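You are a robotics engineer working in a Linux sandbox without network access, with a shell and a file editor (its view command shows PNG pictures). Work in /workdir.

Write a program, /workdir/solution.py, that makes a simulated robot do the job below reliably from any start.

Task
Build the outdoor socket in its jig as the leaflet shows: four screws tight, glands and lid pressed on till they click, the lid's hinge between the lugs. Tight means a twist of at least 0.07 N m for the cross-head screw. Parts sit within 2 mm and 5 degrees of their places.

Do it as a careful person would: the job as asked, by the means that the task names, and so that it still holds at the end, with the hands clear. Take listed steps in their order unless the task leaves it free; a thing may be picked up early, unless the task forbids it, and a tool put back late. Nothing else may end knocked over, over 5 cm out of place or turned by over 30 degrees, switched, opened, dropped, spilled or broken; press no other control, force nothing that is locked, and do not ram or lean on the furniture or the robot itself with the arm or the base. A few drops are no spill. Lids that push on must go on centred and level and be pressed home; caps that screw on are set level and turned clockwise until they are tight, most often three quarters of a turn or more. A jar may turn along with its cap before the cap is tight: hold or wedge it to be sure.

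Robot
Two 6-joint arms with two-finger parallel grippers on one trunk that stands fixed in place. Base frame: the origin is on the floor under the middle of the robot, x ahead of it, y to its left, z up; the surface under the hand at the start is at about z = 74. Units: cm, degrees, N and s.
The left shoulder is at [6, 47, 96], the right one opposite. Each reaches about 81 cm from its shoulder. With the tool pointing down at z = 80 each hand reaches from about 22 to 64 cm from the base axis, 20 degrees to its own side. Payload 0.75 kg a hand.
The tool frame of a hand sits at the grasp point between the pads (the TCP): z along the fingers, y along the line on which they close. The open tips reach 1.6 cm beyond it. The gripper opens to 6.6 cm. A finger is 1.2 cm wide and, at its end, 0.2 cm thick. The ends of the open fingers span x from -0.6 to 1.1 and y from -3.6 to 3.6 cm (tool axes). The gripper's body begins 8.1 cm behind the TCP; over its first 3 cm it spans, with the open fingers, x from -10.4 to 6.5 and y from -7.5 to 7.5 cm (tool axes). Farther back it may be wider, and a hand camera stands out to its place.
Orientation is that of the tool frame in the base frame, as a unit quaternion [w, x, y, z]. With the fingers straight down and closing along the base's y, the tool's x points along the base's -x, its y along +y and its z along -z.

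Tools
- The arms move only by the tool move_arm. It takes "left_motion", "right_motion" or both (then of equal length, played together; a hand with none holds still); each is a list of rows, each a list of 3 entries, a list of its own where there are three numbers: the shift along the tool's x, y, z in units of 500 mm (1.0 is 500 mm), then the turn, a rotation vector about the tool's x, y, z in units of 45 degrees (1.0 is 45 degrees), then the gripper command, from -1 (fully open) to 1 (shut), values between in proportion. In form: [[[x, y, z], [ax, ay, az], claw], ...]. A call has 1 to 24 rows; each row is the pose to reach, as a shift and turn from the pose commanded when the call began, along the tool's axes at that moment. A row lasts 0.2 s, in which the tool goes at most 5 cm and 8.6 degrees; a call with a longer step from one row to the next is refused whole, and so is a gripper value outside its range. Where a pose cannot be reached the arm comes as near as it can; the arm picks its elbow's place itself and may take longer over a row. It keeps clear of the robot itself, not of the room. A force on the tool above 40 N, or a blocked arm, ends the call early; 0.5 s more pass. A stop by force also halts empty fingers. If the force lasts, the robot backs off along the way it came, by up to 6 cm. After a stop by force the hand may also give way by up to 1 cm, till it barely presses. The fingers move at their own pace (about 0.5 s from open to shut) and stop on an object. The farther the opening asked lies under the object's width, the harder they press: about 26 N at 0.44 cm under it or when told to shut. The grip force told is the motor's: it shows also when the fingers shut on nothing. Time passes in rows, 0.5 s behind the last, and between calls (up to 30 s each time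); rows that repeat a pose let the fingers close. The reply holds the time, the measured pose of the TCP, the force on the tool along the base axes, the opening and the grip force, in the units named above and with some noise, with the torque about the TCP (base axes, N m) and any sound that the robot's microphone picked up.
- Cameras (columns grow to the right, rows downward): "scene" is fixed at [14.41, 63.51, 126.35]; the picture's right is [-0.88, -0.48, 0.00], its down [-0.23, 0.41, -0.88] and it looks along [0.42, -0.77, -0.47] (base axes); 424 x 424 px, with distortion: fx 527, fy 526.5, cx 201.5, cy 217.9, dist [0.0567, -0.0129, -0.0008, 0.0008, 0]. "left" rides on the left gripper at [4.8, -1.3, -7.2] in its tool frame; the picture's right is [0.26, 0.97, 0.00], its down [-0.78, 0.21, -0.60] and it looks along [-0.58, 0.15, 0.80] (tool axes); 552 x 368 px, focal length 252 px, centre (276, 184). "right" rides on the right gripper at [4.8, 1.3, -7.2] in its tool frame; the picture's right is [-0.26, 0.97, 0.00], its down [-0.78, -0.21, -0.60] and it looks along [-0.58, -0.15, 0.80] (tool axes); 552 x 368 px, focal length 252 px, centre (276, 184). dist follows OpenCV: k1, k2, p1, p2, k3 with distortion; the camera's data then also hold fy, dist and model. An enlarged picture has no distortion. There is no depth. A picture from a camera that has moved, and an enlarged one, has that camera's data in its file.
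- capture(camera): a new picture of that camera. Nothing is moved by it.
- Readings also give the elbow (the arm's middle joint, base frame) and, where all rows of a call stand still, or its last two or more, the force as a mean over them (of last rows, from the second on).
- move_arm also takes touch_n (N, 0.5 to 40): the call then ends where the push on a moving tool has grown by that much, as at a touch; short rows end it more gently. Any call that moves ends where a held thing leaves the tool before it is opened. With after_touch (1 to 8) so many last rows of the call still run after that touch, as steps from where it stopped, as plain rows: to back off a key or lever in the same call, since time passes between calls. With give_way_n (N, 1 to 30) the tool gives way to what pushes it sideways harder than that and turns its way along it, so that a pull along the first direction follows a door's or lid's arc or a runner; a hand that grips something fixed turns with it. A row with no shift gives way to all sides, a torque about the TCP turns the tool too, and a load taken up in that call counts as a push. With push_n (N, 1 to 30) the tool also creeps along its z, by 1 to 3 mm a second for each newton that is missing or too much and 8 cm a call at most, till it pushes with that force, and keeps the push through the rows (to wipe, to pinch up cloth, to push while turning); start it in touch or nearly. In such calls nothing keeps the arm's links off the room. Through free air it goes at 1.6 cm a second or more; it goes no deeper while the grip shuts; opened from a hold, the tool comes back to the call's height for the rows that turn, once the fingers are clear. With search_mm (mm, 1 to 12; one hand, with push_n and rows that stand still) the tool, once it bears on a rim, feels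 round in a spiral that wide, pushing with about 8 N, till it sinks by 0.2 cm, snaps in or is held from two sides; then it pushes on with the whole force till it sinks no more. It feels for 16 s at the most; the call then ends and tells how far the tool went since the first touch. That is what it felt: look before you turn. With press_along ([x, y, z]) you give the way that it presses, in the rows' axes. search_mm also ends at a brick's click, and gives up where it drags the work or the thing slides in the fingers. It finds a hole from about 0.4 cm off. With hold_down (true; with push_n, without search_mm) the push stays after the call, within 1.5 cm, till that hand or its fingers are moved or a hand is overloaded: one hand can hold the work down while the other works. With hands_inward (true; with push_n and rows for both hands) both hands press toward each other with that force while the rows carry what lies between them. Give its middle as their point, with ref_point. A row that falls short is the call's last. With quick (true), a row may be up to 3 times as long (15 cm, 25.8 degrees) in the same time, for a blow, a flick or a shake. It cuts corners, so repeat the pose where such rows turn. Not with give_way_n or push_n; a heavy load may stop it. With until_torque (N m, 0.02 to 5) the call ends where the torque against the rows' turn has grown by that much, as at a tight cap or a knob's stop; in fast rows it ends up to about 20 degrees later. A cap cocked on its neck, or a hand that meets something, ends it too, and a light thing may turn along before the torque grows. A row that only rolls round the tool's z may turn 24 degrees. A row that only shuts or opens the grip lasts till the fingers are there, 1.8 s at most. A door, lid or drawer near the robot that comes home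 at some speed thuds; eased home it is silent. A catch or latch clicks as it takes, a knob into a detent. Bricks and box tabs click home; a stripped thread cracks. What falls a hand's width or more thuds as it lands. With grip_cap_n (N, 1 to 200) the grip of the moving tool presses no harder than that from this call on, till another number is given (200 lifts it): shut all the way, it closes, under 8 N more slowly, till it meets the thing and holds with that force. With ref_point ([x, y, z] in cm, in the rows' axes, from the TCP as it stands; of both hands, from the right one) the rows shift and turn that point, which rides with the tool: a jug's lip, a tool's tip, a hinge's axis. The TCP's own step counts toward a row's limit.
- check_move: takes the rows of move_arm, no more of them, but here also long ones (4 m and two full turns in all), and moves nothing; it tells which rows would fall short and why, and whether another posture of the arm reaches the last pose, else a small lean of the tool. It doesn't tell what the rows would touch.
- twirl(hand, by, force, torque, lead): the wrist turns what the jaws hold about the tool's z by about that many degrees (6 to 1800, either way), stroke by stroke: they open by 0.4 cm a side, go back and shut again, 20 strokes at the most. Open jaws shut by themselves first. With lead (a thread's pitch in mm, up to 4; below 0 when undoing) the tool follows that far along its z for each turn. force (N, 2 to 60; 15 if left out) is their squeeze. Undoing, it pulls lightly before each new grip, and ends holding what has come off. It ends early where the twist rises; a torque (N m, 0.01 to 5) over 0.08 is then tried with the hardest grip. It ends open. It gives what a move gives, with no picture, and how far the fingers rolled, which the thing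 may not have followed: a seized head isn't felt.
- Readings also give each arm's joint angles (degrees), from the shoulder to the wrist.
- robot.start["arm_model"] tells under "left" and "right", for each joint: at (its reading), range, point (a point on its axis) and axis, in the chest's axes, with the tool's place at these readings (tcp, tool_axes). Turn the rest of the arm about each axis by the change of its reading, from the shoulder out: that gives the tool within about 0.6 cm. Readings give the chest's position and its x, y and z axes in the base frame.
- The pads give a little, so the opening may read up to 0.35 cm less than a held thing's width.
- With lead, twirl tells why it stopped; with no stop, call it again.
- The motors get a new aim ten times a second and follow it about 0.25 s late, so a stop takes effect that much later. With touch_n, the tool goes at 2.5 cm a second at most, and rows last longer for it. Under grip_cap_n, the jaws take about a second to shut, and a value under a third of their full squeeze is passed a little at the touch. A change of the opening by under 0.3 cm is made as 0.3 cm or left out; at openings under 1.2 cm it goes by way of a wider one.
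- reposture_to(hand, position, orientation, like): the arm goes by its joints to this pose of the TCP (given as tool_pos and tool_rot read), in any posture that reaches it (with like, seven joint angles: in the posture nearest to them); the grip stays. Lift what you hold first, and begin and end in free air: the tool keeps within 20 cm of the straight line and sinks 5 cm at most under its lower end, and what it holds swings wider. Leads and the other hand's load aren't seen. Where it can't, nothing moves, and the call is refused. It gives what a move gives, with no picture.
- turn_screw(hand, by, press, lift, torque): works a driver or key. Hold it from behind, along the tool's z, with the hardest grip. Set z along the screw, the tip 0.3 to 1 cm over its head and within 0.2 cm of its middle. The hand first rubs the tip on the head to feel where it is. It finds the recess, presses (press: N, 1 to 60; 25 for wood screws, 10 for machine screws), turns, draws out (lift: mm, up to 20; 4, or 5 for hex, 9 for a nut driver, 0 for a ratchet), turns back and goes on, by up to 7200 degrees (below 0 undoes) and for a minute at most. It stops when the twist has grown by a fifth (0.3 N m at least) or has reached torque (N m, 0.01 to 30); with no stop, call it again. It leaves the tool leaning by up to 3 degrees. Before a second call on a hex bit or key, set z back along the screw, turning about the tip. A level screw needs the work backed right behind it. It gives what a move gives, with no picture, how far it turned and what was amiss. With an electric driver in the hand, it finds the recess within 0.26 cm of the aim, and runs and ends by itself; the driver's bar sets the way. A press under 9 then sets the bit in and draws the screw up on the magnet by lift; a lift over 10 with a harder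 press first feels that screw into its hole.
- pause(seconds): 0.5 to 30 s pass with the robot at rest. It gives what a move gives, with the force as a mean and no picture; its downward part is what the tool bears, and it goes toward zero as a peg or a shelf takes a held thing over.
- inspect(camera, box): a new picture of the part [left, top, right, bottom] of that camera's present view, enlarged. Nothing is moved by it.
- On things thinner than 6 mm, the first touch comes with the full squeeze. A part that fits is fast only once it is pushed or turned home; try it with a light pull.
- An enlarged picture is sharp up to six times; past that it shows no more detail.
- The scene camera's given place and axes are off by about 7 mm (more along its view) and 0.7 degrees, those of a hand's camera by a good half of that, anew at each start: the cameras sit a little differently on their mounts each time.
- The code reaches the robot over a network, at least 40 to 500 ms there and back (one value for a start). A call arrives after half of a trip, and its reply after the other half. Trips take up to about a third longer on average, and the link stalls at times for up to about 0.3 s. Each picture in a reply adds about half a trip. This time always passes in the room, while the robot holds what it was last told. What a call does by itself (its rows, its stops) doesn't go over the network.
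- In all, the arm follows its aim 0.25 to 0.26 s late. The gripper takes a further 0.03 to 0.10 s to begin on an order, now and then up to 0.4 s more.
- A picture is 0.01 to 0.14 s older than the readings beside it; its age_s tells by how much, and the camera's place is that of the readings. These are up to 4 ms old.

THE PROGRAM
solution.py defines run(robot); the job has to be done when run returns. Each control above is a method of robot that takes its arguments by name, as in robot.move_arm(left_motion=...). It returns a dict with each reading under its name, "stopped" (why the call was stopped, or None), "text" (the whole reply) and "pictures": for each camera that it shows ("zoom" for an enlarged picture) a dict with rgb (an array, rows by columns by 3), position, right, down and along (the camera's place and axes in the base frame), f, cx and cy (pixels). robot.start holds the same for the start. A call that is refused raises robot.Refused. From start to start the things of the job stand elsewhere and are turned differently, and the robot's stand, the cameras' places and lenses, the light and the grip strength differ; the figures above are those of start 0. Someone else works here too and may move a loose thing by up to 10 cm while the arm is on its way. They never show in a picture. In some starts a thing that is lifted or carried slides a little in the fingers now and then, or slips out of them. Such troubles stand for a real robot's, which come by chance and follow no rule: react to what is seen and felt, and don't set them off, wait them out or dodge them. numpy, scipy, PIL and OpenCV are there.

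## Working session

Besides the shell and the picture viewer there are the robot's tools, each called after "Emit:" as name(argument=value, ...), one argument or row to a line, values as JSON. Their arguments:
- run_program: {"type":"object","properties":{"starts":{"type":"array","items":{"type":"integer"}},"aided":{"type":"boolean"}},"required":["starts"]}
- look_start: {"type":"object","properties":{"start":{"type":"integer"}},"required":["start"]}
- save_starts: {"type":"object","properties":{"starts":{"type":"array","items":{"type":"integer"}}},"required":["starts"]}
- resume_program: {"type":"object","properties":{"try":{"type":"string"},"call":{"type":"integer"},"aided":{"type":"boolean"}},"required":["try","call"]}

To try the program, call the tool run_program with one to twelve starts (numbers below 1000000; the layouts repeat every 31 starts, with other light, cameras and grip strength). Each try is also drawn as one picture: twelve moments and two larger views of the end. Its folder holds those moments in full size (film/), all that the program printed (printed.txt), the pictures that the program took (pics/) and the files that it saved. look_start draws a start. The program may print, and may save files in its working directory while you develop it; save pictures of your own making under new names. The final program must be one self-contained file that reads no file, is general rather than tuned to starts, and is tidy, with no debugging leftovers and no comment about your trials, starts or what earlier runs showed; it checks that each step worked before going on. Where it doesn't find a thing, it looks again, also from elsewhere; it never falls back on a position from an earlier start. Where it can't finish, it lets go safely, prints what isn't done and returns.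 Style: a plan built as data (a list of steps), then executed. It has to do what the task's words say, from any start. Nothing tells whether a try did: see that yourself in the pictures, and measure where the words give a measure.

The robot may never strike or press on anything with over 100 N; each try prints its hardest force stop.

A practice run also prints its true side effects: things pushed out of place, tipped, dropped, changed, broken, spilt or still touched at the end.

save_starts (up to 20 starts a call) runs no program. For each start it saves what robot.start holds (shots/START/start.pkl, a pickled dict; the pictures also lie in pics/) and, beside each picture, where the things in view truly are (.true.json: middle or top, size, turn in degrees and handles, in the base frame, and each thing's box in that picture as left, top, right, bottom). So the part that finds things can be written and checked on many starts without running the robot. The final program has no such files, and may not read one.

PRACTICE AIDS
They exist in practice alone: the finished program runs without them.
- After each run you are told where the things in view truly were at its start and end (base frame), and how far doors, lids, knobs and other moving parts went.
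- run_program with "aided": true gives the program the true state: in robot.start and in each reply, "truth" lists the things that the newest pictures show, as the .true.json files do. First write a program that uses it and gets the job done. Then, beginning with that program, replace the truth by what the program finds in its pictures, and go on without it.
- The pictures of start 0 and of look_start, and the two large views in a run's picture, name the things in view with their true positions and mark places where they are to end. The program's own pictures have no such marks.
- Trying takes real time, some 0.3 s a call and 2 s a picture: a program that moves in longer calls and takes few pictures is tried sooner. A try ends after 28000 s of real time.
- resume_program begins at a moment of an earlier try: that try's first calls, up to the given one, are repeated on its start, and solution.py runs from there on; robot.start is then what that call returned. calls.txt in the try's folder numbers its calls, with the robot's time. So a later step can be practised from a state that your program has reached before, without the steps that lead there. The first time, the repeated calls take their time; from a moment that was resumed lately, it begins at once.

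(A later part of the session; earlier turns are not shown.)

```bash
cd /workdir; cat > /tmp/t.py <<'E'
import json,glob,pickle,collections
for s in range(31):
    th={}
    for c in ('scene','left','right'):
        for t in json.load(open(f'shots/{s}/pics/000_{c}.true.json'))['things']:
            th[(t['name'],tuple(t['centre']))]=t
    d=pickle.load(open(f'shots/{s}/start.pkl','rb'))
    print(s,'cam',d['pictures']['scene']['position'],'L',d['left_tool_pos'],'R',d['right_tool_pos'])
    out=[]
    for (n,c),t in sorted(th.items()):
        if n.startswith('cross-head') or 'gland' in n: continue
        out.append(f"{n[-12:]}:{c[0]:.0f},{c[1]:.0f},{c[2]:.1f}/{t.get('yaw',t.get('now'))}")
    print('   ',' | '.join(out))
names=collections.Counter()
for f in glob.glob('shots/*/pics/*.true.json'):
    for t in json.load(open(f))['things']: names[(t['name'],tuple(t.get('size',())))]+=1
for k,v in sorted(names.items()): print(k,v)
E
python3 /tmp/t.py
```

```text
0 cam [ 14.41  63.51 126.35] L [34.75, 5.82, 97.61] R [34.01, -24.43, 107.76]
     screwdriver:60,-28,84.1/-97.0 |  screwdriver:60,-20,89.9/-97.0 | gasket rest:39,15,74.6/-66.0 | large gasket:39,15,75.4/-66.0 | e socket box:32,-10,76.5/174.0 | ocket insert:61,-7,76.2/-1.0 | e socket lid:54,14,74.6/-57.0 | screw stand:42,-28,74.6/-113.0 | rminal strip:47,7,74.7/89.0 | s in; red: o:60,-20,84.8/0.5
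1 cam [ 13.25  80.15 124.13] L [26.91, 10.65, 106.1] R [33.72, -10.15, 100.89]
     screwdriver:60,-29,84.1/-93.0 |  screwdriver:60,-21,89.9/-93.0 | driver shaft:60,-21,79.5/-0.0 | large gasket:44,23,75.4/-123.0 | e socket box:37,34,76.5/61.0 | ocket insert:41,10,76.2/102.0 | e socket lid:58,23,74.6/52.0 | screw stand:40,-22,74.6/-117.0 | rminal strip:36,19,74.7/-125.0 | s in; red: o:60,-21,84.8/0.5
2 cam [ 22.14 104.93 137.44] L [33.48, 11.19, 97.68] R [37.13, -18.96, 100.01]
     screwdriver:60,-26,84.1/-104.0 |  screwdriver:61,-18,89.9/-104.0 | gasket rest:43,25,74.6/-68.0 | large gasket:43,25,75.4/-68.0 | e socket box:44,10,76.5/-98.0 | ocket insert:62,7,76.2/-36.0 | e socket lid:62,18,74.6/-36.0 | screw stand:46,-29,74.6/-86.0 | rminal strip:39,-15,74.7/-84.0 | s in; red: o:61,-18,84.8/0.5
3 cam [  1.45 104.29 128.11] L [34.57, 6.82, 97.59] R [35.94, -21.28, 105.19]
     screwdriver:65,-40,84.1/-93.0 |  screwdriver:65,-31,89.9/-93.0 | driver shaft:65,-31,79.5/-0.0 | large gasket:64,27,75.4/-127.0 | e socket box:38,-7,76.5/-104.0 | ocket insert:65,-5,76.2/-102.0 | e socket lid:58,13,74.6/42.0 | screw stand:50,-32,74.6/-96.0 | spring clip:50,38,77.7/-90.0 | rminal strip:46,-16,74.7/-82.0 | tool block:65,-35,77.5/-93.0 | s in; red: o:64,-31,84.8/0.5
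4 cam [ 12.56  74.34 112.9 ] L [32.9, 13.0, 103.55] R [30.87, -17.33, 110.64]
     screwdriver:60,-28,84.1/-88.0 |  screwdriver:60,-19,89.9/-88.0 | driver shaft:60,-19,79.5/-0.0 | gasket rest:45,28,74.6/-123.0 | large gasket:45,28,75.4/-123.0 | e socket box:52,11,76.5/-3.0 | ocket insert:27,1,76.2/-141.0 | e socket lid:56,24,74.6/-90.0 | screw stand:49,-29,74.6/-81.0 | spring clip:45,43,77.7/-90.0 | rminal strip:61,15,74.7/46.0 | tool block:60,-24,77.5/-88.0 | s in; red: o:59,-19,84.8/0.5
5 cam [  7.58  76.49 123.07] L [32.96, 12.95, 103.59] R [31.51, -16.03, 109.21]
     screwdriver:60,-32,84.1/-89.0 |  screwdriver:60,-24,89.9/-89.0 | driver shaft:60,-24,79.5/-0.0 | gasket rest:43,23,74.6/-85.0 | large gasket:43,23,75.4/-85.0 | e socket box:52,9,76.5/-56.0 | ocket insert:50,37,76.2/-87.0 | e socket lid:57,23,74.6/-174.0 | screw stand:44,-28,74.6/-88.0 | spring clip:45,43,77.7/-90.0 | rminal strip:65,6,74.7/146.0 | tool block:60,-28,77.5/-89.0 | s in; red: o:59,-24,84.8/0.5
6 cam [  3.73  63.31 133.64] L [26.93, 10.72, 107.52] R [31.69, -15.69, 103.46]
     screwdriver:61,-32,84.1/-120.0 |  screwdriver:65,-25,89.9/-120.0 | gasket rest:35,23,74.6/-61.0 | large gasket:35,23,75.4/-61.0 | e socket box:51,11,76.5/176.0 | ocket insert:63,8,76.2/77.0 | e socket lid:62,21,74.6/141.0 | screw stand:39,-21,74.6/-75.0 | rminal strip:39,8,74.7/-20.0 | s in; red: o:65,-25,84.8/0.5
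7 cam [ 17.32  77.09 119.3 ] L [31.53, 16.23, 106.96] R [32.85, -12.88, 101.77]
     screwdriver:60,-25,89.9/-68.0 | driver shaft:60,-25,79.5/-0.0 | gasket rest:38,24,74.6/-89.0 | large gasket:38,24,75.4/-89.0 | e socket box:47,11,76.5/-57.0 | ocket insert:59,-6,76.3/58.0 | e socket lid:48,25,74.6/-127.0 | screw stand:38,-20,74.6/-120.0 | rminal strip:32,16,74.7/-89.0 | s in; red: o:59,-26,84.8/0.5
8 cam [  2.96  71.02 122.41] L [32.36, 14.22, 103.48] R [31.83, -15.33, 102.17]
     screwdriver:64,-22,89.9/-76.0 | driver shaft:64,-22,79.5/-0.0 | gasket rest:50,28,74.6/-81.0 | large gasket:50,28,75.4/-81.0 | e socket box:32,14,76.5/67.0 | ocket insert:49,7,76.2/-54.0 | e socket lid:61,19,74.6/-19.0 | screw stand:41,-28,74.6/-72.0 | spring clip:50,38,77.7/-90.0 | rminal strip:39,-10,74.7/63.0 | s in; red: o:64,-22,84.8/0.5
9 cam [ 27.45  71.65 122.32] L [35.08, 3.88, 97.54] R [36.61, -25.26, 103.11]
     screwdriver:58,-41,84.1/-88.0 |  screwdriver:58,-33,89.9/-88.0 | gasket rest:56,13,74.6/-114.0 | large gasket:56,13,75.4/-114.0 | e socket box:42,7,76.5/-118.0 | ocket insert:35,-15,76.2/78.0 | e socket lid:59,-5,74.6/54.0 | screw stand:40,-34,74.6/-123.0 | rminal strip:46,26,74.7/-41.0 | s in; red: o:57,-33,84.8/0.5
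10 cam [ 21.02 -24.31 170.01] L [33.13, 12.34, 99.79] R [38.45, -16.1, 97.74]
     screwdriver:60,-29,84.1/-96.0 |  screwdriver:61,-21,89.9/-96.0 | driver shaft:61,-21,79.5/-0.0 | large gasket:44,33,75.4/-89.0 | e socket box:34,-6,76.5/41.0 | ocket insert:52,8,76.2/1.0 | e socket lid:60,26,74.6/-86.0 | screw stand:49,-25,74.6/-92.0 | rminal strip:61,2,74.7/-78.0 | s in; red: o:61,-21,84.8/0.5
11 cam [  4.95  96.5  136.79] L [32.89, 12.94, 100.48] R [35.9, -21.34, 100.73]
     screwdriver:62,-36,84.1/-90.0 |  screwdriver:62,-28,89.9/-90.0 | gasket rest:47,24,74.6/-66.0 | large gasket:47,24,75.4/-66.0 | e socket box:49,5,76.5/-105.0 | ocket insert:39,-23,76.2/-21.0 | e socket lid:60,15,74.6/176.0 | screw stand:52,-28,74.6/-93.0 | rminal strip:38,19,74.7/130.0 | s in; red: o:62,-28,84.8/0.5
12 cam [ 14.4  114.42 117.85] L [34.04, 9.48, 102.99] R [32.16, -14.48, 102.25]
     screwdriver:59,-31,84.1/-96.0 |  screwdriver:60,-22,89.9/-96.0 | driver shaft:60,-22,79.5/-0.0 | gasket rest:36,22,74.6/-87.0 | large gasket:36,22,75.4/-87.0 | e socket box:38,-6,76.5/-95.0 | ocket insert:39,9,76.2/-34.0 | e socket lid:49,26,74.6/-80.0 | screw stand:48,-24,74.6/-95.0 | rminal strip:57,5,74.7/-121.0 | s in; red: o:60,-22,84.8/0.5
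13 cam [  2.03 106.18 125.78] L [33.1, 12.65, 105.0] R [31.86, -15.26, 102.7]
     screwdriver:61,-27,84.1/-90.0 |  screwdriver:61,-19,89.9/-90.0 | gasket rest:40,19,74.6/-82.0 | large gasket:40,19,75.4/-82.0 | e socket box:50,9,76.5/-70.0 | ocket insert:39,7,76.2/143.0 | e socket lid:62,16,74.6/136.0 | screw stand:45,-23,74.6/-94.0 | rminal strip:34,30,74.7/-116.0 | s in; red: o:61,-19,84.8/0.5
14 cam [ 39.01  81.78 124.3 ] L [31.58, 15.97, 105.55] R [26.97, -10.46, 107.89]
     screwdriver:62,-29,84.1/-89.0 |  screwdriver:62,-20,89.9/-89.0 | gasket rest:47,27,74.6/-81.0 | large gasket:47,27,75.4/-81.0 | e socket box:38,3,76.5/36.0 | ocket insert:40,17,76.2/11.0 | e socket lid:57,17,74.6/-67.0 | screw stand:38,-21,74.6/-116.0 | spring clip:45,43,77.7/-90.0 | spring clip:45,48,77.7/-90.0 | rminal strip:59,6,74.7/-68.0 | s in; red: o:62,-20,84.8/0.5
15 cam [  5.37 -13.2  173.86] L [34.26, 8.41, 97.66] R [40.98, -36.5, 102.17]
     screwdriver:58,-38,84.1/-89.0 |  screwdriver:58,-29,89.9/-89.0 | driver shaft:58,-29,79.5/-0.0 | gasket rest:44,13,74.6/-90.0 | large gasket:44,13,75.4/-90.0 | e socket box:34,3,76.5/46.0 | ocket insert:64,25,76.2/179.0 | e socket lid:55,16,74.6/122.0 | screw stand:38,-32,74.6/-123.0 | rminal strip:57,0,74.7/47.0 | tool block:58,-33,77.5/-89.0 | s in; red: o:58,-29,84.8/0.5
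16 cam [ 22.11  78.85 120.47] L [33.13, 12.39, 101.22] R [36.74, -19.8, 103.83]
     screwdriver:61,-31,84.1/-78.0 |  screwdriver:59,-23,89.9/-78.0 | gasket rest:38,30,74.6/-73.0 | large gasket:38,30,75.4/-73.0 | e socket box:31,4,76.5/41.0 | ocket insert:60,-10,76.2/35.0 | e socket lid:56,10,74.6/80.0 | screw stand:40,-22,74.6/-111.0 | rminal strip:50,17,74.7/-91.0 | s in; red: o:58,-23,84.8/0.5
17 cam [ 20.26  62.82 139.7 ] L [33.96, 9.57, 97.73] R [31.35, -16.34, 104.12]
     screwdriver:60,-33,84.1/-110.0 |  screwdriver:63,-25,89.9/-110.0 | gasket rest:38,21,74.6/-92.0 | large gasket:38,21,75.4/-92.0 | e socket box:37,7,76.5/173.0 | ocket insert:26,17,76.2/119.0 | e socket lid:53,20,74.6/172.0 | screw stand:40,-27,74.6/-94.0 | rminal strip:36,-5,74.7/-89.0 | s in; red: o:63,-25,84.8/0.5
18 cam [  2.23 108.49 125.02] L [28.06, 6.91, 104.97] R [32.6, -13.59, 101.29]
     screwdriver:61,-29,84.1/-88.0 |  screwdriver:60,-21,89.9/-88.0 | driver shaft:60,-21,79.5/-0.0 | gasket rest:44,33,74.6/-95.0 | large gasket:44,33,75.4/-95.0 | e socket box:41,9,76.5/131.0 | ocket insert:36,-11,76.2/169.0 | e socket lid:47,22,74.6/105.0 | screw stand:44,-29,74.6/-84.0 | rminal strip:38,-4,74.7/76.0 | tool block:61,-25,77.5/-88.0 | s in; red: o:60,-21,84.8/0.5
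19 cam [ 15.14  78.17 124.05] L [31.83, 15.41, 101.33] R [40.14, -20.25, 100.12]
     screwdriver:61,-30,84.1/-86.0 |  screwdriver:60,-22,89.9/-86.0 | driver shaft:60,-22,79.5/-0.0 | large gasket:44,32,75.4/-105.0 | e socket box:40,9,76.5/72.0 | ocket insert:34,-6,76.2/160.0 | e socket lid:62,6,74.6/-27.0 | screw stand:42,-23,74.6/-120.0 | rminal strip:50,11,74.7/-69.0 | s in; red: o:60,-22,84.8/0.5
20 cam [-27.23 -43.52 117.76] L [27.25, 9.9, 105.34] R [26.2, -12.33, 109.02]
     screwdriver:61,-24,89.9/-90.0 | gasket rest:43,26,74.6/-70.0 | large gasket:43,26,75.4/-70.0 | e socket box:45,11,76.5/-150.0 | ocket insert:56,7,76.2/149.0 | e socket lid:55,17,74.6/153.0 | screw stand:36,-19,74.6/-91.0 | rminal strip:52,-14,74.7/73.0 | s in; red: o:60,-24,84.8/0.5
21 cam [ 15.83  72.38 136.2 ] L [33.51, 11.22, 97.74] R [31.13, -16.83, 106.98]
     screwdriver:59,-29,84.1/-87.0 |  screwdriver:58,-20,89.9/-87.0 | gasket rest:46,27,74.6/-121.0 | large gasket:46,27,75.4/-121.0 | e socket box:32,-1,76.5/115.0 | ocket insert:49,8,76.2/-157.0 | e socket lid:50,17,74.6/2.0 | screw stand:35,-23,74.6/-66.0 | rminal strip:33,14,74.7/153.0 | s in; red: o:58,-20,84.8/0.5
22 cam [ 10.13  71.13 122.04] L [33.67, 10.66, 97.75] R [31.4, -16.21, 106.89]
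     screwdriver:59,-28,84.1/-99.0 |  screwdriver:60,-20,89.9/-99.0 | driver shaft:60,-20,79.5/-0.0 | gasket rest:54,28,74.6/-68.0 | large gasket:54,28,75.4/-68.0 | e socket box:34,4,76.5/102.0 | ocket insert:31,20,76.2/-6.0 | e socket lid:47,10,74.6/146.0 | screw stand:47,-27,74.6/-84.0 | spring clip:45,43,77.7/-90.0 | rminal cover:56,40,75.0/-90.0 | rminal strip:56,9,74.7/-132.0 | tool block:60,-24,77.5/-99.0 | s in; red: o:60,-20,84.8/0.5
23 cam [  2.02  67.64 118.59] L [33.75, 10.32, 97.72] R [34.23, -24.06, 109.26]
     screwdriver:60,-28,84.1/-78.0 |  screwdriver:59,-20,89.9/-78.0 | gasket rest:48,24,74.6/-129.0 | large gasket:48,24,75.4/-129.0 | e socket box:38,-3,76.5/160.0 | ocket insert:63,0,76.2/-86.0 | e socket lid:64,11,74.6/27.0 | screw stand:43,-26,74.6/-107.0 | spring clip:45,43,77.7/-90.0 | rminal cover:56,40,75.0/-90.0 | rminal strip:58,21,74.7/126.0 | tool block:60,-24,77.5/-78.0 | s in; red: o:58,-20,84.8/0.5
24 cam [  3.85  71.84 115.98] L [33.31, 11.74, 100.15] R [31.79, -15.49, 101.7]
     screwdriver:58,-30,84.1/-91.0 |  screwdriver:58,-21,89.9/-91.0 | driver shaft:58,-21,79.5/-0.0 | large gasket:50,31,75.4/-114.0 | e socket box:47,12,76.5/-10.0 | ocket insert:39,2,76.2/-15.0 | e socket lid:56,15,74.6/-116.0 | screw stand:44,-29,74.6/-114.0 | rminal strip:36,23,74.7/101.0 | s in; red: o:58,-21,84.8/0.5
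25 cam [  4.65  71.98 116.71] L [27.72, 8.46, 106.58] R [37.54, -18.16, 97.81]
     screwdriver:62,-34,84.1/-91.0 |  screwdriver:62,-26,89.9/-91.0 | driver shaft:63,-26,79.5/-0.0 | large gasket:44,21,75.4/-106.0 | e socket box:52,9,76.5/-174.0 | ocket insert:42,-4,76.2/-93.0 | e socket lid:63,8,74.6/158.0 | screw stand:46,-22,74.6/-106.0 | rminal strip:60,32,74.7/93.0 | s in; red: o:62,-26,84.8/0.5
26 cam [ 19.44  81.23 107.32] L [34.42, 8.11, 101.68] R [31.28, -16.49, 107.91]
     screwdriver:61,-32,84.1/-84.0 |  screwdriver:60,-24,89.9/-84.0 | driver shaft:60,-24,79.5/-0.0 | gasket rest:38,29,74.6/-76.0 | large gasket:38,29,75.4/-76.0 | e socket box:39,7,76.5/-140.0 | ocket insert:42,-10,76.2/94.0 | e socket lid:55,21,74.6/-95.0 | screw stand:40,-27,74.6/-59.0 | spring clip:45,43,77.7/-90.0 | rminal strip:49,6,74.7/113.0 | tool block:60,-28,77.5/-84.0 | s in; red: o:59,-24,84.8/0.5
27 cam [ 15.24 109.08 141.36] L [27.04, 10.38, 108.2] R [37.86, -17.49, 97.78]
     screwdriver:61,-29,84.1/-74.0 |  screwdriver:59,-21,89.9/-74.0 | driver shaft:59,-21,79.5/-0.0 | large gasket:60,31,75.4/-99.0 | e socket box:34,14,76.5/65.0 | ocket insert:39,-3,76.2/-38.0 | e socket lid:47,18,74.6/146.0 | screw stand:42,-24,74.6/-94.0 | rminal strip:63,-11,74.7/36.0 | s in; red: o:58,-21,84.8/0.5
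28 cam [  3.84  70.52 117.29] L [33.35, 11.7, 101.94] R [38.44, -16.08, 97.73]
     screwdriver:66,-31,84.1/-93.0 |  screwdriver:66,-23,89.9/-93.0 | driver shaft:66,-23,79.5/-0.0 | large gasket:52,31,75.4/-114.0 | e socket box:37,15,76.5/170.0 | ocket insert:62,8,76.2/164.0 | e socket lid:66,21,74.6/-119.0 | screw stand:53,-24,74.6/-87.0 | rminal strip:50,20,74.7/-126.0 | tool block:66,-27,77.5/-93.0 | s in; red: o:66,-23,84.8/0.5
29 cam [ 30.76  80.82 121.88] L [38.55, 16.01, 97.73] R [36.46, -20.32, 102.78]
     screwdriver:60,-26,89.9/-70.0 | driver shaft:60,-26,79.5/-0.0 | gasket rest:54,32,74.6/-59.0 | large gasket:54,32,75.4/-59.0 | e socket box:42,19,76.5/1.0 | ocket insert:36,4,76.2/-38.0 | e socket lid:62,17,74.6/-56.0 | screw stand:41,-24,74.6/-65.0 | rminal strip:61,-4,74.7/-3.0 | s in; red: o:59,-26,84.8/0.5
30 cam [ 12.26 100.83 131.96] L [34.5, 7.27, 97.65] R [40.57, -35.06, 101.85]
     screwdriver:61,-39,84.1/-88.0 |  screwdriver:61,-31,89.9/-88.0 | gasket rest:41,5,74.6/-93.0 | large gasket:41,5,75.4/-93.0 | e socket box:30,-3,76.5/-103.0 | ocket insert:36,-13,76.2/-8.0 | e socket lid:54,10,74.6/-97.0 | screw stand:39,-31,74.6/-122.0 | spring clip:45,33,77.7/-90.0 | rminal strip:62,1,74.7/167.0 | tool block:61,-35,77.5/-88.0 | s in; red: o:60,-31,84.8/0.5
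('cross screwdriver', (3.2, 2.8, 19.0)) 81
('cross-head screw', (0.9, 0.9, 2.0)) 273
('electric cross screwdriver', (4.2, 4.2, 13.4)) 93
('electric cross screwdriver shaft', ()) 54
('gasket rest', (4.0, 8.0, 1.3)) 69
('large cable gland', (2.4, 2.4, 2.3)) 186
('large gasket', (6.0, 6.0, 0.2)) 93
('large socket box', (6.0, 6.0, 5.0)) 93
('large socket insert', (6.0, 6.2, 4.4)) 93
('large socket lid', (5.3, 6.4, 1.2)) 93
('screw stand', (17.0, 9.0, 1.3)) 93
('spring clip', (0.8, 2.0, 5.4)) 30
('terminal cover', (3.5, 2.5, 2.0)) 6
('terminal strip', (3.4, 1.6, 1.4)) 93
('tool block', (19.0, 7.0, 7.0)) 30
('way bar (green end pushed in: it drives in; red: o', ()) 93
```

View /workdir/runs/003_start10/pics/000_scene.png

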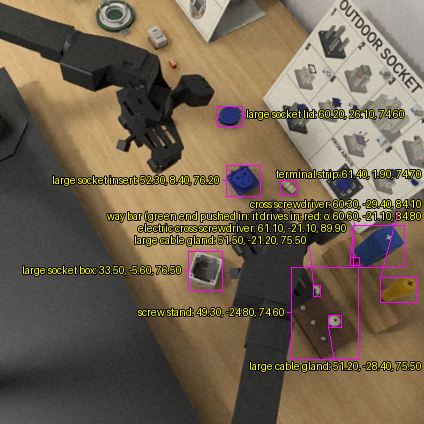

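```bash
cd /workdir; cat > solution.py <<'E'
import numpy as np
from scipy.spatial.transform import Rotation as Rot
def pose(r,h):
    q=r[h+'_tool_rot']; return np.array(r[h+'_tool_pos'],float), Rot.from_quat([q[1],q[2],q[3],q[0]]).as_matrix()
def run(robot):
    print([m for m in dir(robot) if not m.startswith('_')])
    r=robot.inspect(camera='scene',box=[80,0,290,135])
    print(r['text']); print({k:(v.shape if k=='rgb' else v) for k,v in r['pictures']['zoom'].items()})
    # left hand looks at the leaflet
    R=Rot.from_euler('y',-25,degrees=True).as_matrix()@np.diag([-1,1,-1.])
    q=Rot.from_matrix(R).as_quat(); q=[q[3],q[0],q[1],q[2]]
    r=robot.reposture_to(hand='left',position=[58,10,100],orientation=q)
    print(r['text'])
    r=robot.capture(camera='left')
    print(r['text'])
    for b in ([100,0,290,127],[280,0,470,127],[100,100,290,227],[280,100,470,227],[100,200,290,327],[280,200,470,327]):
        r=robot.inspect(camera='left',box=b)
    print(r['text'])
    r=robot.move_arm(left_motion=[[[0,0,-0.02],[0,0,0],-1]])
    print(r['text']); print(r.keys(), r['pictures'].keys())
E
```

```text
(no output)
```

Emit:
run_program(
  starts=[15],
)

```text
start 15: the program crashed; ended at 1 s after 2 calls; force stops 0; side effects: none; picture: runs/004_start15/film.png
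truly, at the start (base frame, cm): large socket box middle [34.5, 2.6, 76.5], turned 46.0 degrees; terminal strip middle [56.9, 0.4, 74.7], turned 47.0 degrees; large gasket middle [44.5, 13.0, 75.4], turned -90.0 degrees; large socket insert middle [64.0, 25.2, 76.2], turned 179.0 degrees; large cable gland middle [41.9, -30.4, 75.5], turned 57.0 degrees; large cable gland middle [37.9, -36.5, 75.5], turned 57.0 degrees; cross-head screw middle [39.4, -26.6, 75.2], turned 57.0 degrees; cross-head screw middle [37.4, -29.6, 75.2], turned 57.0 degrees; large socket lid middle [55.0, 16.0, 74.6], turned 122.0 degrees; electric cross screwdriver middle [58.1, -29.1, 89.9], turned -89.0 degrees; cross screwdriver middle [58.4, -37.5, 84.1], turned -89.0 degrees; way bar (green end pushed in: it drives in; red: o middle [57.6, -29.1, 84.8], slid to 0.5 (shut -0.5, open 0.5); gasket rest middle [44.5, 13.0, 74.6], turned -90.0 degrees; screw stand middle [38.2, -32.4, 74.6], turned -123.0 degrees; electric cross screwdriver shaft middle [58.1, -29.1, 79.5], turned to -0.0 degrees (shut 0.0, open 360.0); tool block middle [58.3, -33.3, 77.5], turned -89.0 degrees
truly, at the end (base frame, cm): large socket box middle [34.5, 2.6, 76.5], turned 46.0 degrees; terminal strip middle [56.9, 0.4, 74.7], turned 47.0 degrees; large gasket middle [44.5, 13.0, 75.4], turned -90.0 degrees; large socket insert middle [64.0, 25.2, 76.2], turned 179.0 degrees; large cable gland middle [41.9, -30.4, 75.5], turned 57.0 degrees; large cable gland middle [37.9, -36.5, 75.5], turned 57.0 degrees; cross-head screw middle [39.4, -26.6, 75.2], turned 57.0 degrees; cross-head screw middle [37.4, -29.6, 75.2], turned 57.0 degrees; large socket lid middle [55.0, 16.0, 74.6], turned 122.0 degrees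; electric cross screwdriver middle [58.1, -29.1, 89.9], turned -89.0 degrees; cross screwdriver middle [58.4, -37.5, 84.1], turned -89.0 degrees; way bar (green end pushed in: it drives in; red: o middle [57.6, -29.1, 84.8], slid to 0.5 (shut -0.5, open 0.5); gasket rest middle [44.5, 13.0, 74.6], turned -90.0 degrees; screw stand middle [38.2, -32.4, 74.6], turned -123.0 degrees; electric cross screwdriver shaft middle [58.1, -29.1, 79.5], turned to -0.0 degrees (shut 0.0, open 360.0); tool block middle [58.3, -33.3, 77.5], turned -89.0 degrees
truly, parts that move: way bar (green end pushed in: it drives in; red: o slides from -5 (shut) to 5 (open) mm: 5 at the start, 5 to 5 on the way, 5 at the end; electric cross screwdriver shaft turns from 0 (shut) to 360 (open) degrees: -0 at the start, -0 to -0 on the way, -0 at the end
['Refused', 'start']
2.03 times; it has an f, cx and cy of its own
{'position': array([  5.37, -13.2 , 173.86]), 'right': array([ 0.0956, -0.9954,  0.    ]), 'down': array([-0.9293, -0.0892, -0.3583]), 'along': array([ 0.3566,  0.0342, -0.9336]), 'f': 1027.7, 'cx': 245.1, 'cy': 448.0, 'age_s': 0.125, 'rgb': (424, 424, 3)}
Traceback (most recent call last):
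  File "solution.py", line 12, in run
    r=robot.reposture_to(hand='left',position=[58,10,100],orientation=q)
Refused: it found no way there; nothing moved
```

```bash
cd /workdir; ls -R runs/004_start15; cat runs/004_start15/calls.txt; mkdir -p dev; cat > dev/u.py <<'E'
import numpy as np, cv2, pickle, json
def load(s): return pickle.load(open(f'/workdir/shots/{s}/start.pkl','rb'))
def truth(s):
    th={}
    for c in ('scene','left','right'):
        for t in json.load(open(f'/workdir/shots/{s}/pics/000_{c}.true.json'))['things']:
            th[(t['name'],tuple(t['centre']))]=t
    return list(th.values())
def proj(p,X):
    X=np.asarray(X,float); d=X-np.asarray(p['position'])
    z=d@np.asarray(p['along']); x=d@np.asarray(p['right'])/z; y=d@np.asarray(p['down'])/z
    if 'dist' in p:
        k1,k2,p1,p2,k3=p['dist']; r2=x*x+y*y; g=1+k1*r2+k2*r2*r2+k3*r2**3
        x,y=x*g+2*p1*x*y+p2*(r2+2*x*x), y*g+p1*(r2+2*y*y)+2*p2*x*y
    return np.stack([p['f']*x+p['cx'],p.get('fy',p['f'])*y+p['cy']],-1)
def ortho(p,z,x0,x1,y0,y1,ppc):
    xs=np.arange(x1,x0,-1/ppc); ys=np.arange(y1,y0,-1/ppc)
    Y,X=np.meshgrid(ys,xs)
    uv=proj(p,np.stack([X,Y,np.full_like(X,z)],-1)).astype(np.float32)
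    return cv2.remap(p['rgb'],uv[...,0],uv[...,1],cv2.INTER_CUBIC)
def save(n,rgb): cv2.imwrite(n,rgb[...,::-1])
def mont(ims,n):
    h=max(i.shape[0] for i in ims); w=max(i.shape[1] for i in ims)
    ims=[np.pad(i,((0,h-i.shape[0]),(0,w-i.shape[1]),(0,0))) for i in ims]
    while len(ims)%n: ims.append(np.zeros_like(ims[0]))
    return np.vstack([np.hstack(ims[r:r+n]) for r in range(0,len(ims),n)])
E
cat > /tmp/t.py <<'E'
import sys; sys.path.insert(0,'/workdir/dev')
from u import *
ims=[]
for s in range(31):
    d=load(s); im=ortho(d['pictures']['scene'],75,30,65,-25,10,6).copy()
    for x in range(30,66,5): cv2.line(im,(0,int((65-x)*6)),(300,int((65-x)*6)),(255,0,0) if x==50 else (0,255,0),1)
    for y in range(-25,11,5): cv2.line(im,(int((10-y)*6),0),(int((10-y)*6),300),(255,0,0) if y==0 else (0,255,0),1)
    cv2.putText(im,str(s),(2,14),0,.5,(255,255,255),2)
    ims.append(im)
save('/tmp/a.png',mont(ims,8))
E
python3 /tmp/t.py
```

```text
runs/004_start15:
calls.txt
film
film.png
pics
printed.txt
solution.py

runs/004_start15/film:
00_0s.png
01_0s.png
02_0s.png
03_0s.png
04_0s.png
05_0s.png
06_1s.png
07_1s.png
08_1s.png
09_1s.png
10_1s.png
11_1s.png

runs/004_start15/pics:
000_left.json
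000_left.png
000_right.json
000_right.png
000_scene.json
000_scene.png
001_zoom.json
001_zoom.png
1 0.1 s inspect
```

View /tmp/a.png

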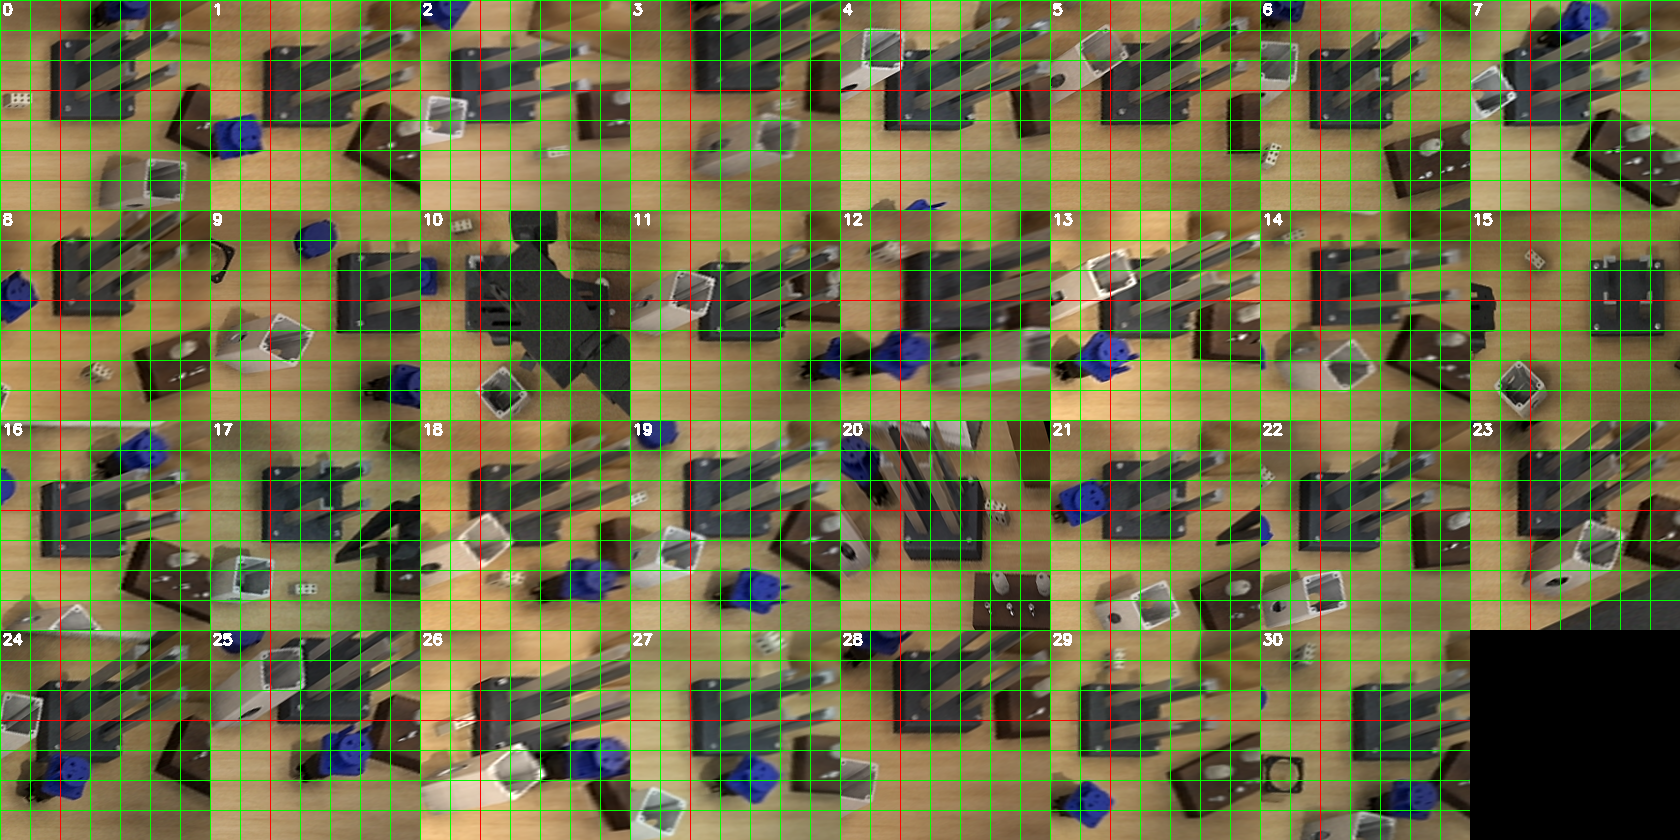

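View /workdir/runs/004_start15/pics/001_zoom.png

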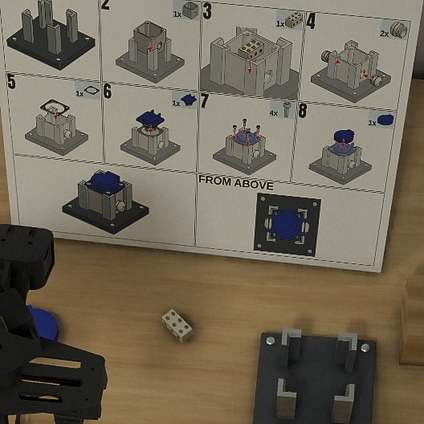

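View /workdir/runs/004_start15/film.png

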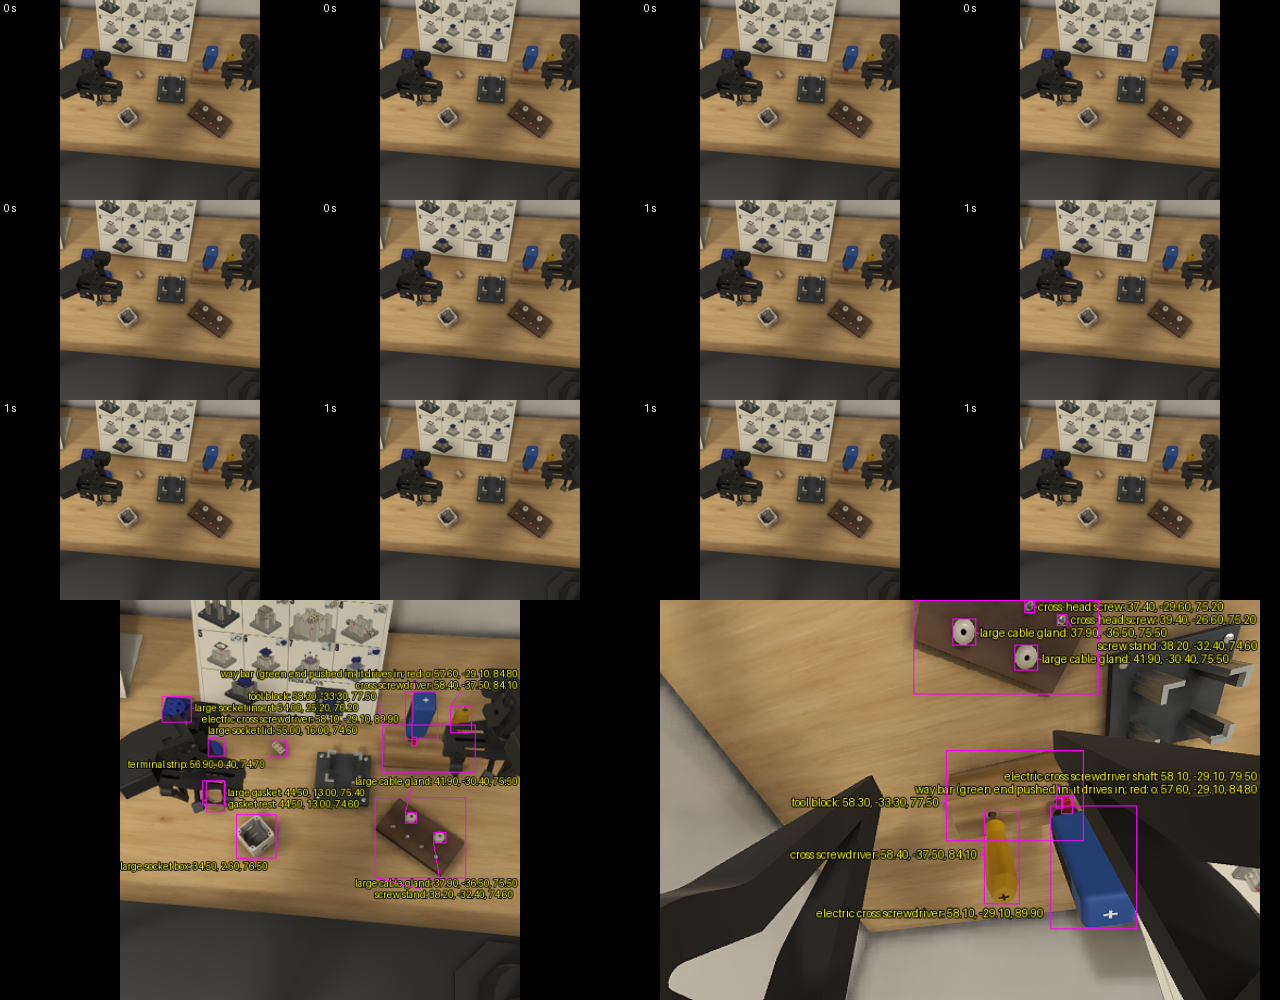

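```bash
cd /workdir; cat > dev/base0.py <<'E'
import numpy as np, cv2, pickle, time
from scipy.spatial.transform import Rotation as Rot, Slerp
def rv(v): return Rot.from_rotvec(np.radians(v)).as_matrix()
def lg(R): return np.degrees(Rot.from_matrix(R).as_rotvec())
def T_(R,p):
    T=np.eye(4); T[:3,:3]=R; T[:3,3]=p; return T
DOWN=np.diag([-1.,1,-1])
def ori(yaw,lean=0,roll=0):
    "yaw about base z, then lean (fingers swing toward tool -x = forward at yaw 0)"
    return rv([0,0,yaw])@rv([0,-lean,0])@rv([roll,0,0])@DOWN
class Kin:
    def __init__(s,start,h):
        m=start['arm_model'][h]; I=[0,1,3,4,5,6]
        s.I=I; s.at=np.array(m['at'])[I]; s.rng=np.array(m['range'])[I]
        c=np.array(start['chest position']); A=np.array(start['chest axes']).T
        s.pt=np.array(m['point'])[I]@A.T+c; s.ax=np.array(m['axis'])[I]@A.T
        s.ax/=np.linalg.norm(s.ax,axis=1)[:,None]
        s.T0=T_(Rot.from_matrix(A@np.array(m['tool_axes']).T).as_matrix(),A@np.array(m['tcp'])+c)
    def fk(s,q,jac=False):
        T=np.eye(4); ax=[];pt=[]
        for i in range(6):
            ax.append(T[:3,:3]@s.ax[i]); pt.append(T[:3,:3]@s.pt[i]+T[:3,3])
            R=cv2.Rodrigues(s.ax[i]*np.radians(q[i]-s.at[i]))[0]
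            T=T@T_(R,s.pt[i]-R@s.pt[i])
        T=T@s.T0
        if not jac: return T
        ax=np.array(ax);pt=np.array(pt)
        return T,np.vstack([np.cross(ax,T[:3,3]-pt).T,ax.T]),pt
    def ik(s,T,q):
        q=np.array(q,float)
        for _ in range(60):
            C,J,_p=s.fk(q,True)
            e=np.r_[T[:3,3]-C[:3,3],10*cv2.Rodrigues(T[:3,:3]@C[:3,:3].T)[0].ravel()]
            if np.linalg.norm(e)<1e-3: break
            J[3:]*=10
            d=np.degrees(np.linalg.solve(J.T@J+0.3*np.eye(6),J.T@e))
            q=np.clip(q+d*min(1,15/np.abs(d).max()),s.rng[:,0],s.rng[:,1]); q[2]=max(q[2],12)
        return q,np.linalg.norm(e)
class Hand:
    def __init__(s,robot,h):
        s.robot=robot; s.h=h; s.take(robot.start); s.cmd=s.T.copy(); s.claw=1-2*min(s.w,6.6)/6.6
        s.kin=Kin(pickle.load(open('/workdir/shots/0/start.pkl','rb')) if 'arm_model' not in robot.start else robot.start,h)
    def take(s,r):
        h=s.h; s.r=r
        if h+'_tool_pos' not in r: return r
        q=r[h+'_tool_rot']; s.T=T_(Rot.from_quat([q[1],q[2],q[3],q[0]]).as_matrix(),r[h+'_tool_pos'])
        s.q=np.array(r[h+'_joint angles'])[[0,1,3,4,5,6]]; s.w=r[h+'_grip_width']; s.F=np.array(r[h+'_wrist_force'])
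        return r
    def rows(s,rows,**k):
        r=s.take(s.robot.move_arm(**{s.h+'_motion':rows},**k))
        d=rows[-1]; s.claw=d[2]
        s.cmd=s.cmd@T_(rv(np.array(d[1])*45),np.array(d[0])*50)
        if r['stopped']: s.cmd=s.T.copy()
        return r
    def go(s,T,claw=None,step=3.,rest=1,**k):
        claw=s.claw if claw is None else claw
        while True:
            D=np.linalg.inv(s.cmd)@T; p=D[:3,3]; a=lg(D[:3,:3])
            n=int(max(1,np.ceil(np.linalg.norm(p)/step),np.ceil(np.linalg.norm(a)/8)))
            m=min(n,24-rest)
            rows=[[(p*i/n/50).tolist(),(a*i/n/45).tolist(),claw] for i in range(1,m+1)]
            r=s.rows(rows+rows[-1:]*rest,**k)
            if m==n or r['stopped']: return r
    def show(s,t=''):
        E=np.linalg.inv(s.cmd)@s.T
        print(t,s.h,'p',s.T[:3,3].round(2),'err',(s.T[:3,3]-s.cmd[:3,3]).round(2),lg(s.T[:3,:3]@s.cmd[:3,:3].T).round(1),'F',s.F,'w',s.w,'q',s.q,s.r['stopped'],s.r.get('clock'))
    def aim(s,X,dist,yaw,lean,px=(276,110)):
        "pose that puts X at pixel px, dist from the camera"
        sg=1 if s.h=='right' else -1
        C=np.array([[-.26*sg,.97,0],[-.78,-.21*sg,-.6],[-.58,-.15*sg,.8]]).T
        d=C@np.array([(px[0]-276)/252,(px[1]-184)/252,1]); d/=np.linalg.norm(d)
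        R=ori(yaw,lean)
        return T_(R,np.array(X)-R@(np.array([4.8,1.3*sg,-7.2])+d*dist))
    def zoom(s,X,size):
        p=s.robot.capture(camera=s.h)['pictures'][s.h]
        d=np.array(X)-p['position']; z=d@p['along']; u=p['cx']+p['f']*(d@p['right'])/z; v=p['cy']+p['f']*(d@p['down'])/z
        hh=size/z*p['f']/2; ww=hh*1.5
        u=np.clip(u,ww,552-ww); v=np.clip(v,hh,368-hh)
        return s.robot.inspect(camera=s.h,box=[int(u-ww),int(v-hh),int(u+ww),int(v+hh)])
np.set_printoptions(suppress=True,linewidth=200)
E
cat > dev/e1.py <<'E'
def run(robot):
    L=Hand(robot,'left'); R=Hand(robot,'right')
    print(L.kin.fk(L.q)-L.T)
    L.go(T_(ori(0,20),[48,10,102])); L.show(); print(L.r['text'],L.r['pictures'].keys())
    L.go(T_(ori(0,25),[56,6,100])); L.show()
    r=robot.capture(camera='left'); print(r['text'], r.keys())
    for x in (130,250,370):
        for y in (90,170,250):
            r=robot.inspect(camera='left',box=[x,y,x+132,y+88])
    print(r['text'])
E
cat dev/base0.py dev/e1.py > solution.py
```

```text
(no output)
```

Emit:
run_program(
  starts=[15],
)

```text
start 15: the program ran to its end; ended at 6 s after 12 calls; force stops 0; side effects: none; picture: runs/005_start15/film.png
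truly, at the start (base frame, cm): large socket box middle [34.5, 2.6, 76.5], turned 46.0 degrees; terminal strip middle [56.9, 0.4, 74.7], turned 47.0 degrees; large gasket middle [44.5, 13.0, 75.4], turned -90.0 degrees; large socket insert middle [64.0, 25.2, 76.2], turned 179.0 degrees; large cable gland middle [41.9, -30.4, 75.5], turned 57.0 degrees; large cable gland middle [37.9, -36.5, 75.5], turned 57.0 degrees; cross-head screw middle [39.4, -26.6, 75.2], turned 57.0 degrees; cross-head screw middle [37.4, -29.6, 75.2], turned 57.0 degrees; large socket lid middle [55.0, 16.0, 74.6], turned 122.0 degrees; electric cross screwdriver middle [58.1, -29.1, 89.9], turned -89.0 degrees; cross screwdriver middle [58.4, -37.5, 84.1], turned -89.0 degrees; way bar (green end pushed in: it drives in; red: o middle [57.6, -29.1, 84.8], slid to 0.5 (shut -0.5, open 0.5); gasket rest middle [44.5, 13.0, 74.6], turned -90.0 degrees; screw stand middle [38.2, -32.4, 74.6], turned -123.0 degrees; electric cross screwdriver shaft middle [58.1, -29.1, 79.5], turned to -0.0 degrees (shut 0.0, open 360.0); tool block middle [58.3, -33.3, 77.5], turned -89.0 degrees
truly, at the end (base frame, cm): large socket box middle [34.5, 2.6, 76.5], turned 46.0 degrees; terminal strip middle [56.9, 0.4, 74.7], turned 47.0 degrees; large gasket middle [44.5, 13.0, 75.4], turned -90.0 degrees; large socket insert middle [64.0, 25.2, 76.2], turned 179.0 degrees; large cable gland middle [41.9, -30.4, 75.5], turned 57.0 degrees; large cable gland middle [37.9, -36.5, 75.5], turned 57.0 degrees; cross-head screw middle [39.4, -26.6, 75.2], turned 57.0 degrees; cross-head screw middle [37.4, -29.6, 75.2], turned 57.0 degrees; large socket lid middle [55.0, 16.0, 74.6], turned 122.0 degrees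; electric cross screwdriver middle [58.1, -29.1, 89.9], turned -89.0 degrees; cross screwdriver middle [58.4, -37.5, 84.1], turned -89.0 degrees; way bar (green end pushed in: it drives in; red: o middle [57.6, -29.1, 84.8], slid to 0.5 (shut -0.5, open 0.5); gasket rest middle [44.5, 13.0, 74.6], turned -90.0 degrees; screw stand middle [38.2, -32.4, 74.6], turned -123.0 degrees; electric cross screwdriver shaft middle [58.1, -29.1, 79.5], turned to -0.0 degrees (shut 0.0, open 360.0); outdoor socket leaflet middle [76.0, -0.9, 87.3], turned -92.0 degrees
truly, parts that move: way bar (green end pushed in: it drives in; red: o slides from -5 (shut) to 5 (open) mm: 5 at the start, 5 to 5 on the way, 5 at the end; electric cross screwdriver shaft turns from 0 (shut) to 360 (open) degrees: -0 at the start, -0 to -0 on the way, -0 at the end
[[-0.0000124  -0.00159167  0.00028222 -0.04453783]
 [-0.00158122  0.00001474 -0.00033809  0.008109  ]
 [-0.00031539 -0.00031456 -0.00001061  0.03155004]
 [ 0.          0.          0.          0.        ]]
 left p [ 47.67   9.97 102.02] err [-0.33 -0.03  0.02] [-0.2  0.5  0.1] F [-3.5  2.9 -1. ] w 6.61 q [ 46.5  32.4  52.4 -14.   81.8  47. ] None 1.8
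clock: 1.8
left_tool_pos: [47.67, 9.97, 102.02]
left_tool_rot: [0.169, -0.001, 0.986, -0.002]
left_wrist_force: [-3.5, 2.9, -1.0]
left_moment: [-0.01, 0.06, 0.02]
left_grip_width: 6.61
left_finger_force: 0.1
left_joint angles: [46.5, 32.4, 0.0, 52.4, -14.0, 81.8, 47.0]
left_elbow: [20.49, 31.69, 118.09]
right_tool_pos: [40.93, -36.55, 102.18]
right_tool_rot: [-0.011, 0.0, 1.0, -0.004]
right_wrist_force: [0.0, -0.1, -0.4]
right_moment: [0.03, -0.04, 0.02]
right_grip_width: 6.61
right_finger_force: 0.0
right_joint angles: [16.7, 2.3, 0.0, 94.6, -0.1, 84.5, 16.6]
right_elbow: [12.81, -44.91, 125.7]
left joints allow a turn about the tool's z of: [220.0, -120.0]
chest position: [-0.02, -0.01, 96.01]
chest axes: [[1.0, 0.0, 0.0], [0.0, 1.0, 0.0], [0.0, 0.0, 1.0]] dict_keys([])
 left p [ 53.12   6.96 100.16] err [-2.88  0.96  0.16] [0.1 2.2 0. ] F [-1.4  1.5  0.6] w 6.61 q [ 45.5  55.9  13.3 -16.2  94.4  41.9] None 3.1
taken dict_keys(['stopped', 'text', 'taken', 'pictures'])
4.18 times; it has an f, cx and cy of its own
```

```bash
cd /workdir; ls runs/005_start15/pics; cat > dev/m.py <<'E'
import sys,glob; sys.path.insert(0,'/workdir/dev')
from u import *
# usage: m.py run ncol scale idx...
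run=glob.glob(f'/workdir/runs/{int(sys.argv[1]):03d}_*')[0]
fs=sorted(glob.glob(run+'/pics/*.png'))
sel=[]
for a in sys.argv[4:]:
    if '-' in a: lo,hi=map(int,a.split('-')); sel+=[f for f in fs if lo<=int(f.split('/')[-1].split('_')[0])<=hi]
    else: sel+=[f for f in fs if int(f.split('/')[-1].split('_')[0])==int(a)]
ims=[]
for f in sel:
    im=cv2.imread(f); sc=float(sys.argv[3])
    if sc!=1: im=cv2.resize(im,None,fx=sc,fy=sc,interpolation=cv2.INTER_CUBIC if sc>1 else cv2.INTER_AREA)
    cv2.putText(im,f.split('/')[-1][:-4],(2,12),0,.45,(0,255,255),1); ims.append(im)
cv2.imwrite('/tmp/a.png',mont(ims,int(sys.argv[2])))
E
python3 dev/m.py 5 3 1 1-10
```

```text
000_left.json
000_left.png
000_right.json
000_right.png
000_scene.json
000_scene.png
003_left.json
003_left.png
004_zoom.json
004_zoom.png
005_zoom.json
005_zoom.png
006_zoom.json
006_zoom.png
007_zoom.json
007_zoom.png
008_zoom.json
008_zoom.png
009_zoom.json
009_zoom.png
011_zoom.json
011_zoom.png
012_zoom.json
012_zoom.png
013_zoom.json
013_zoom.png
```

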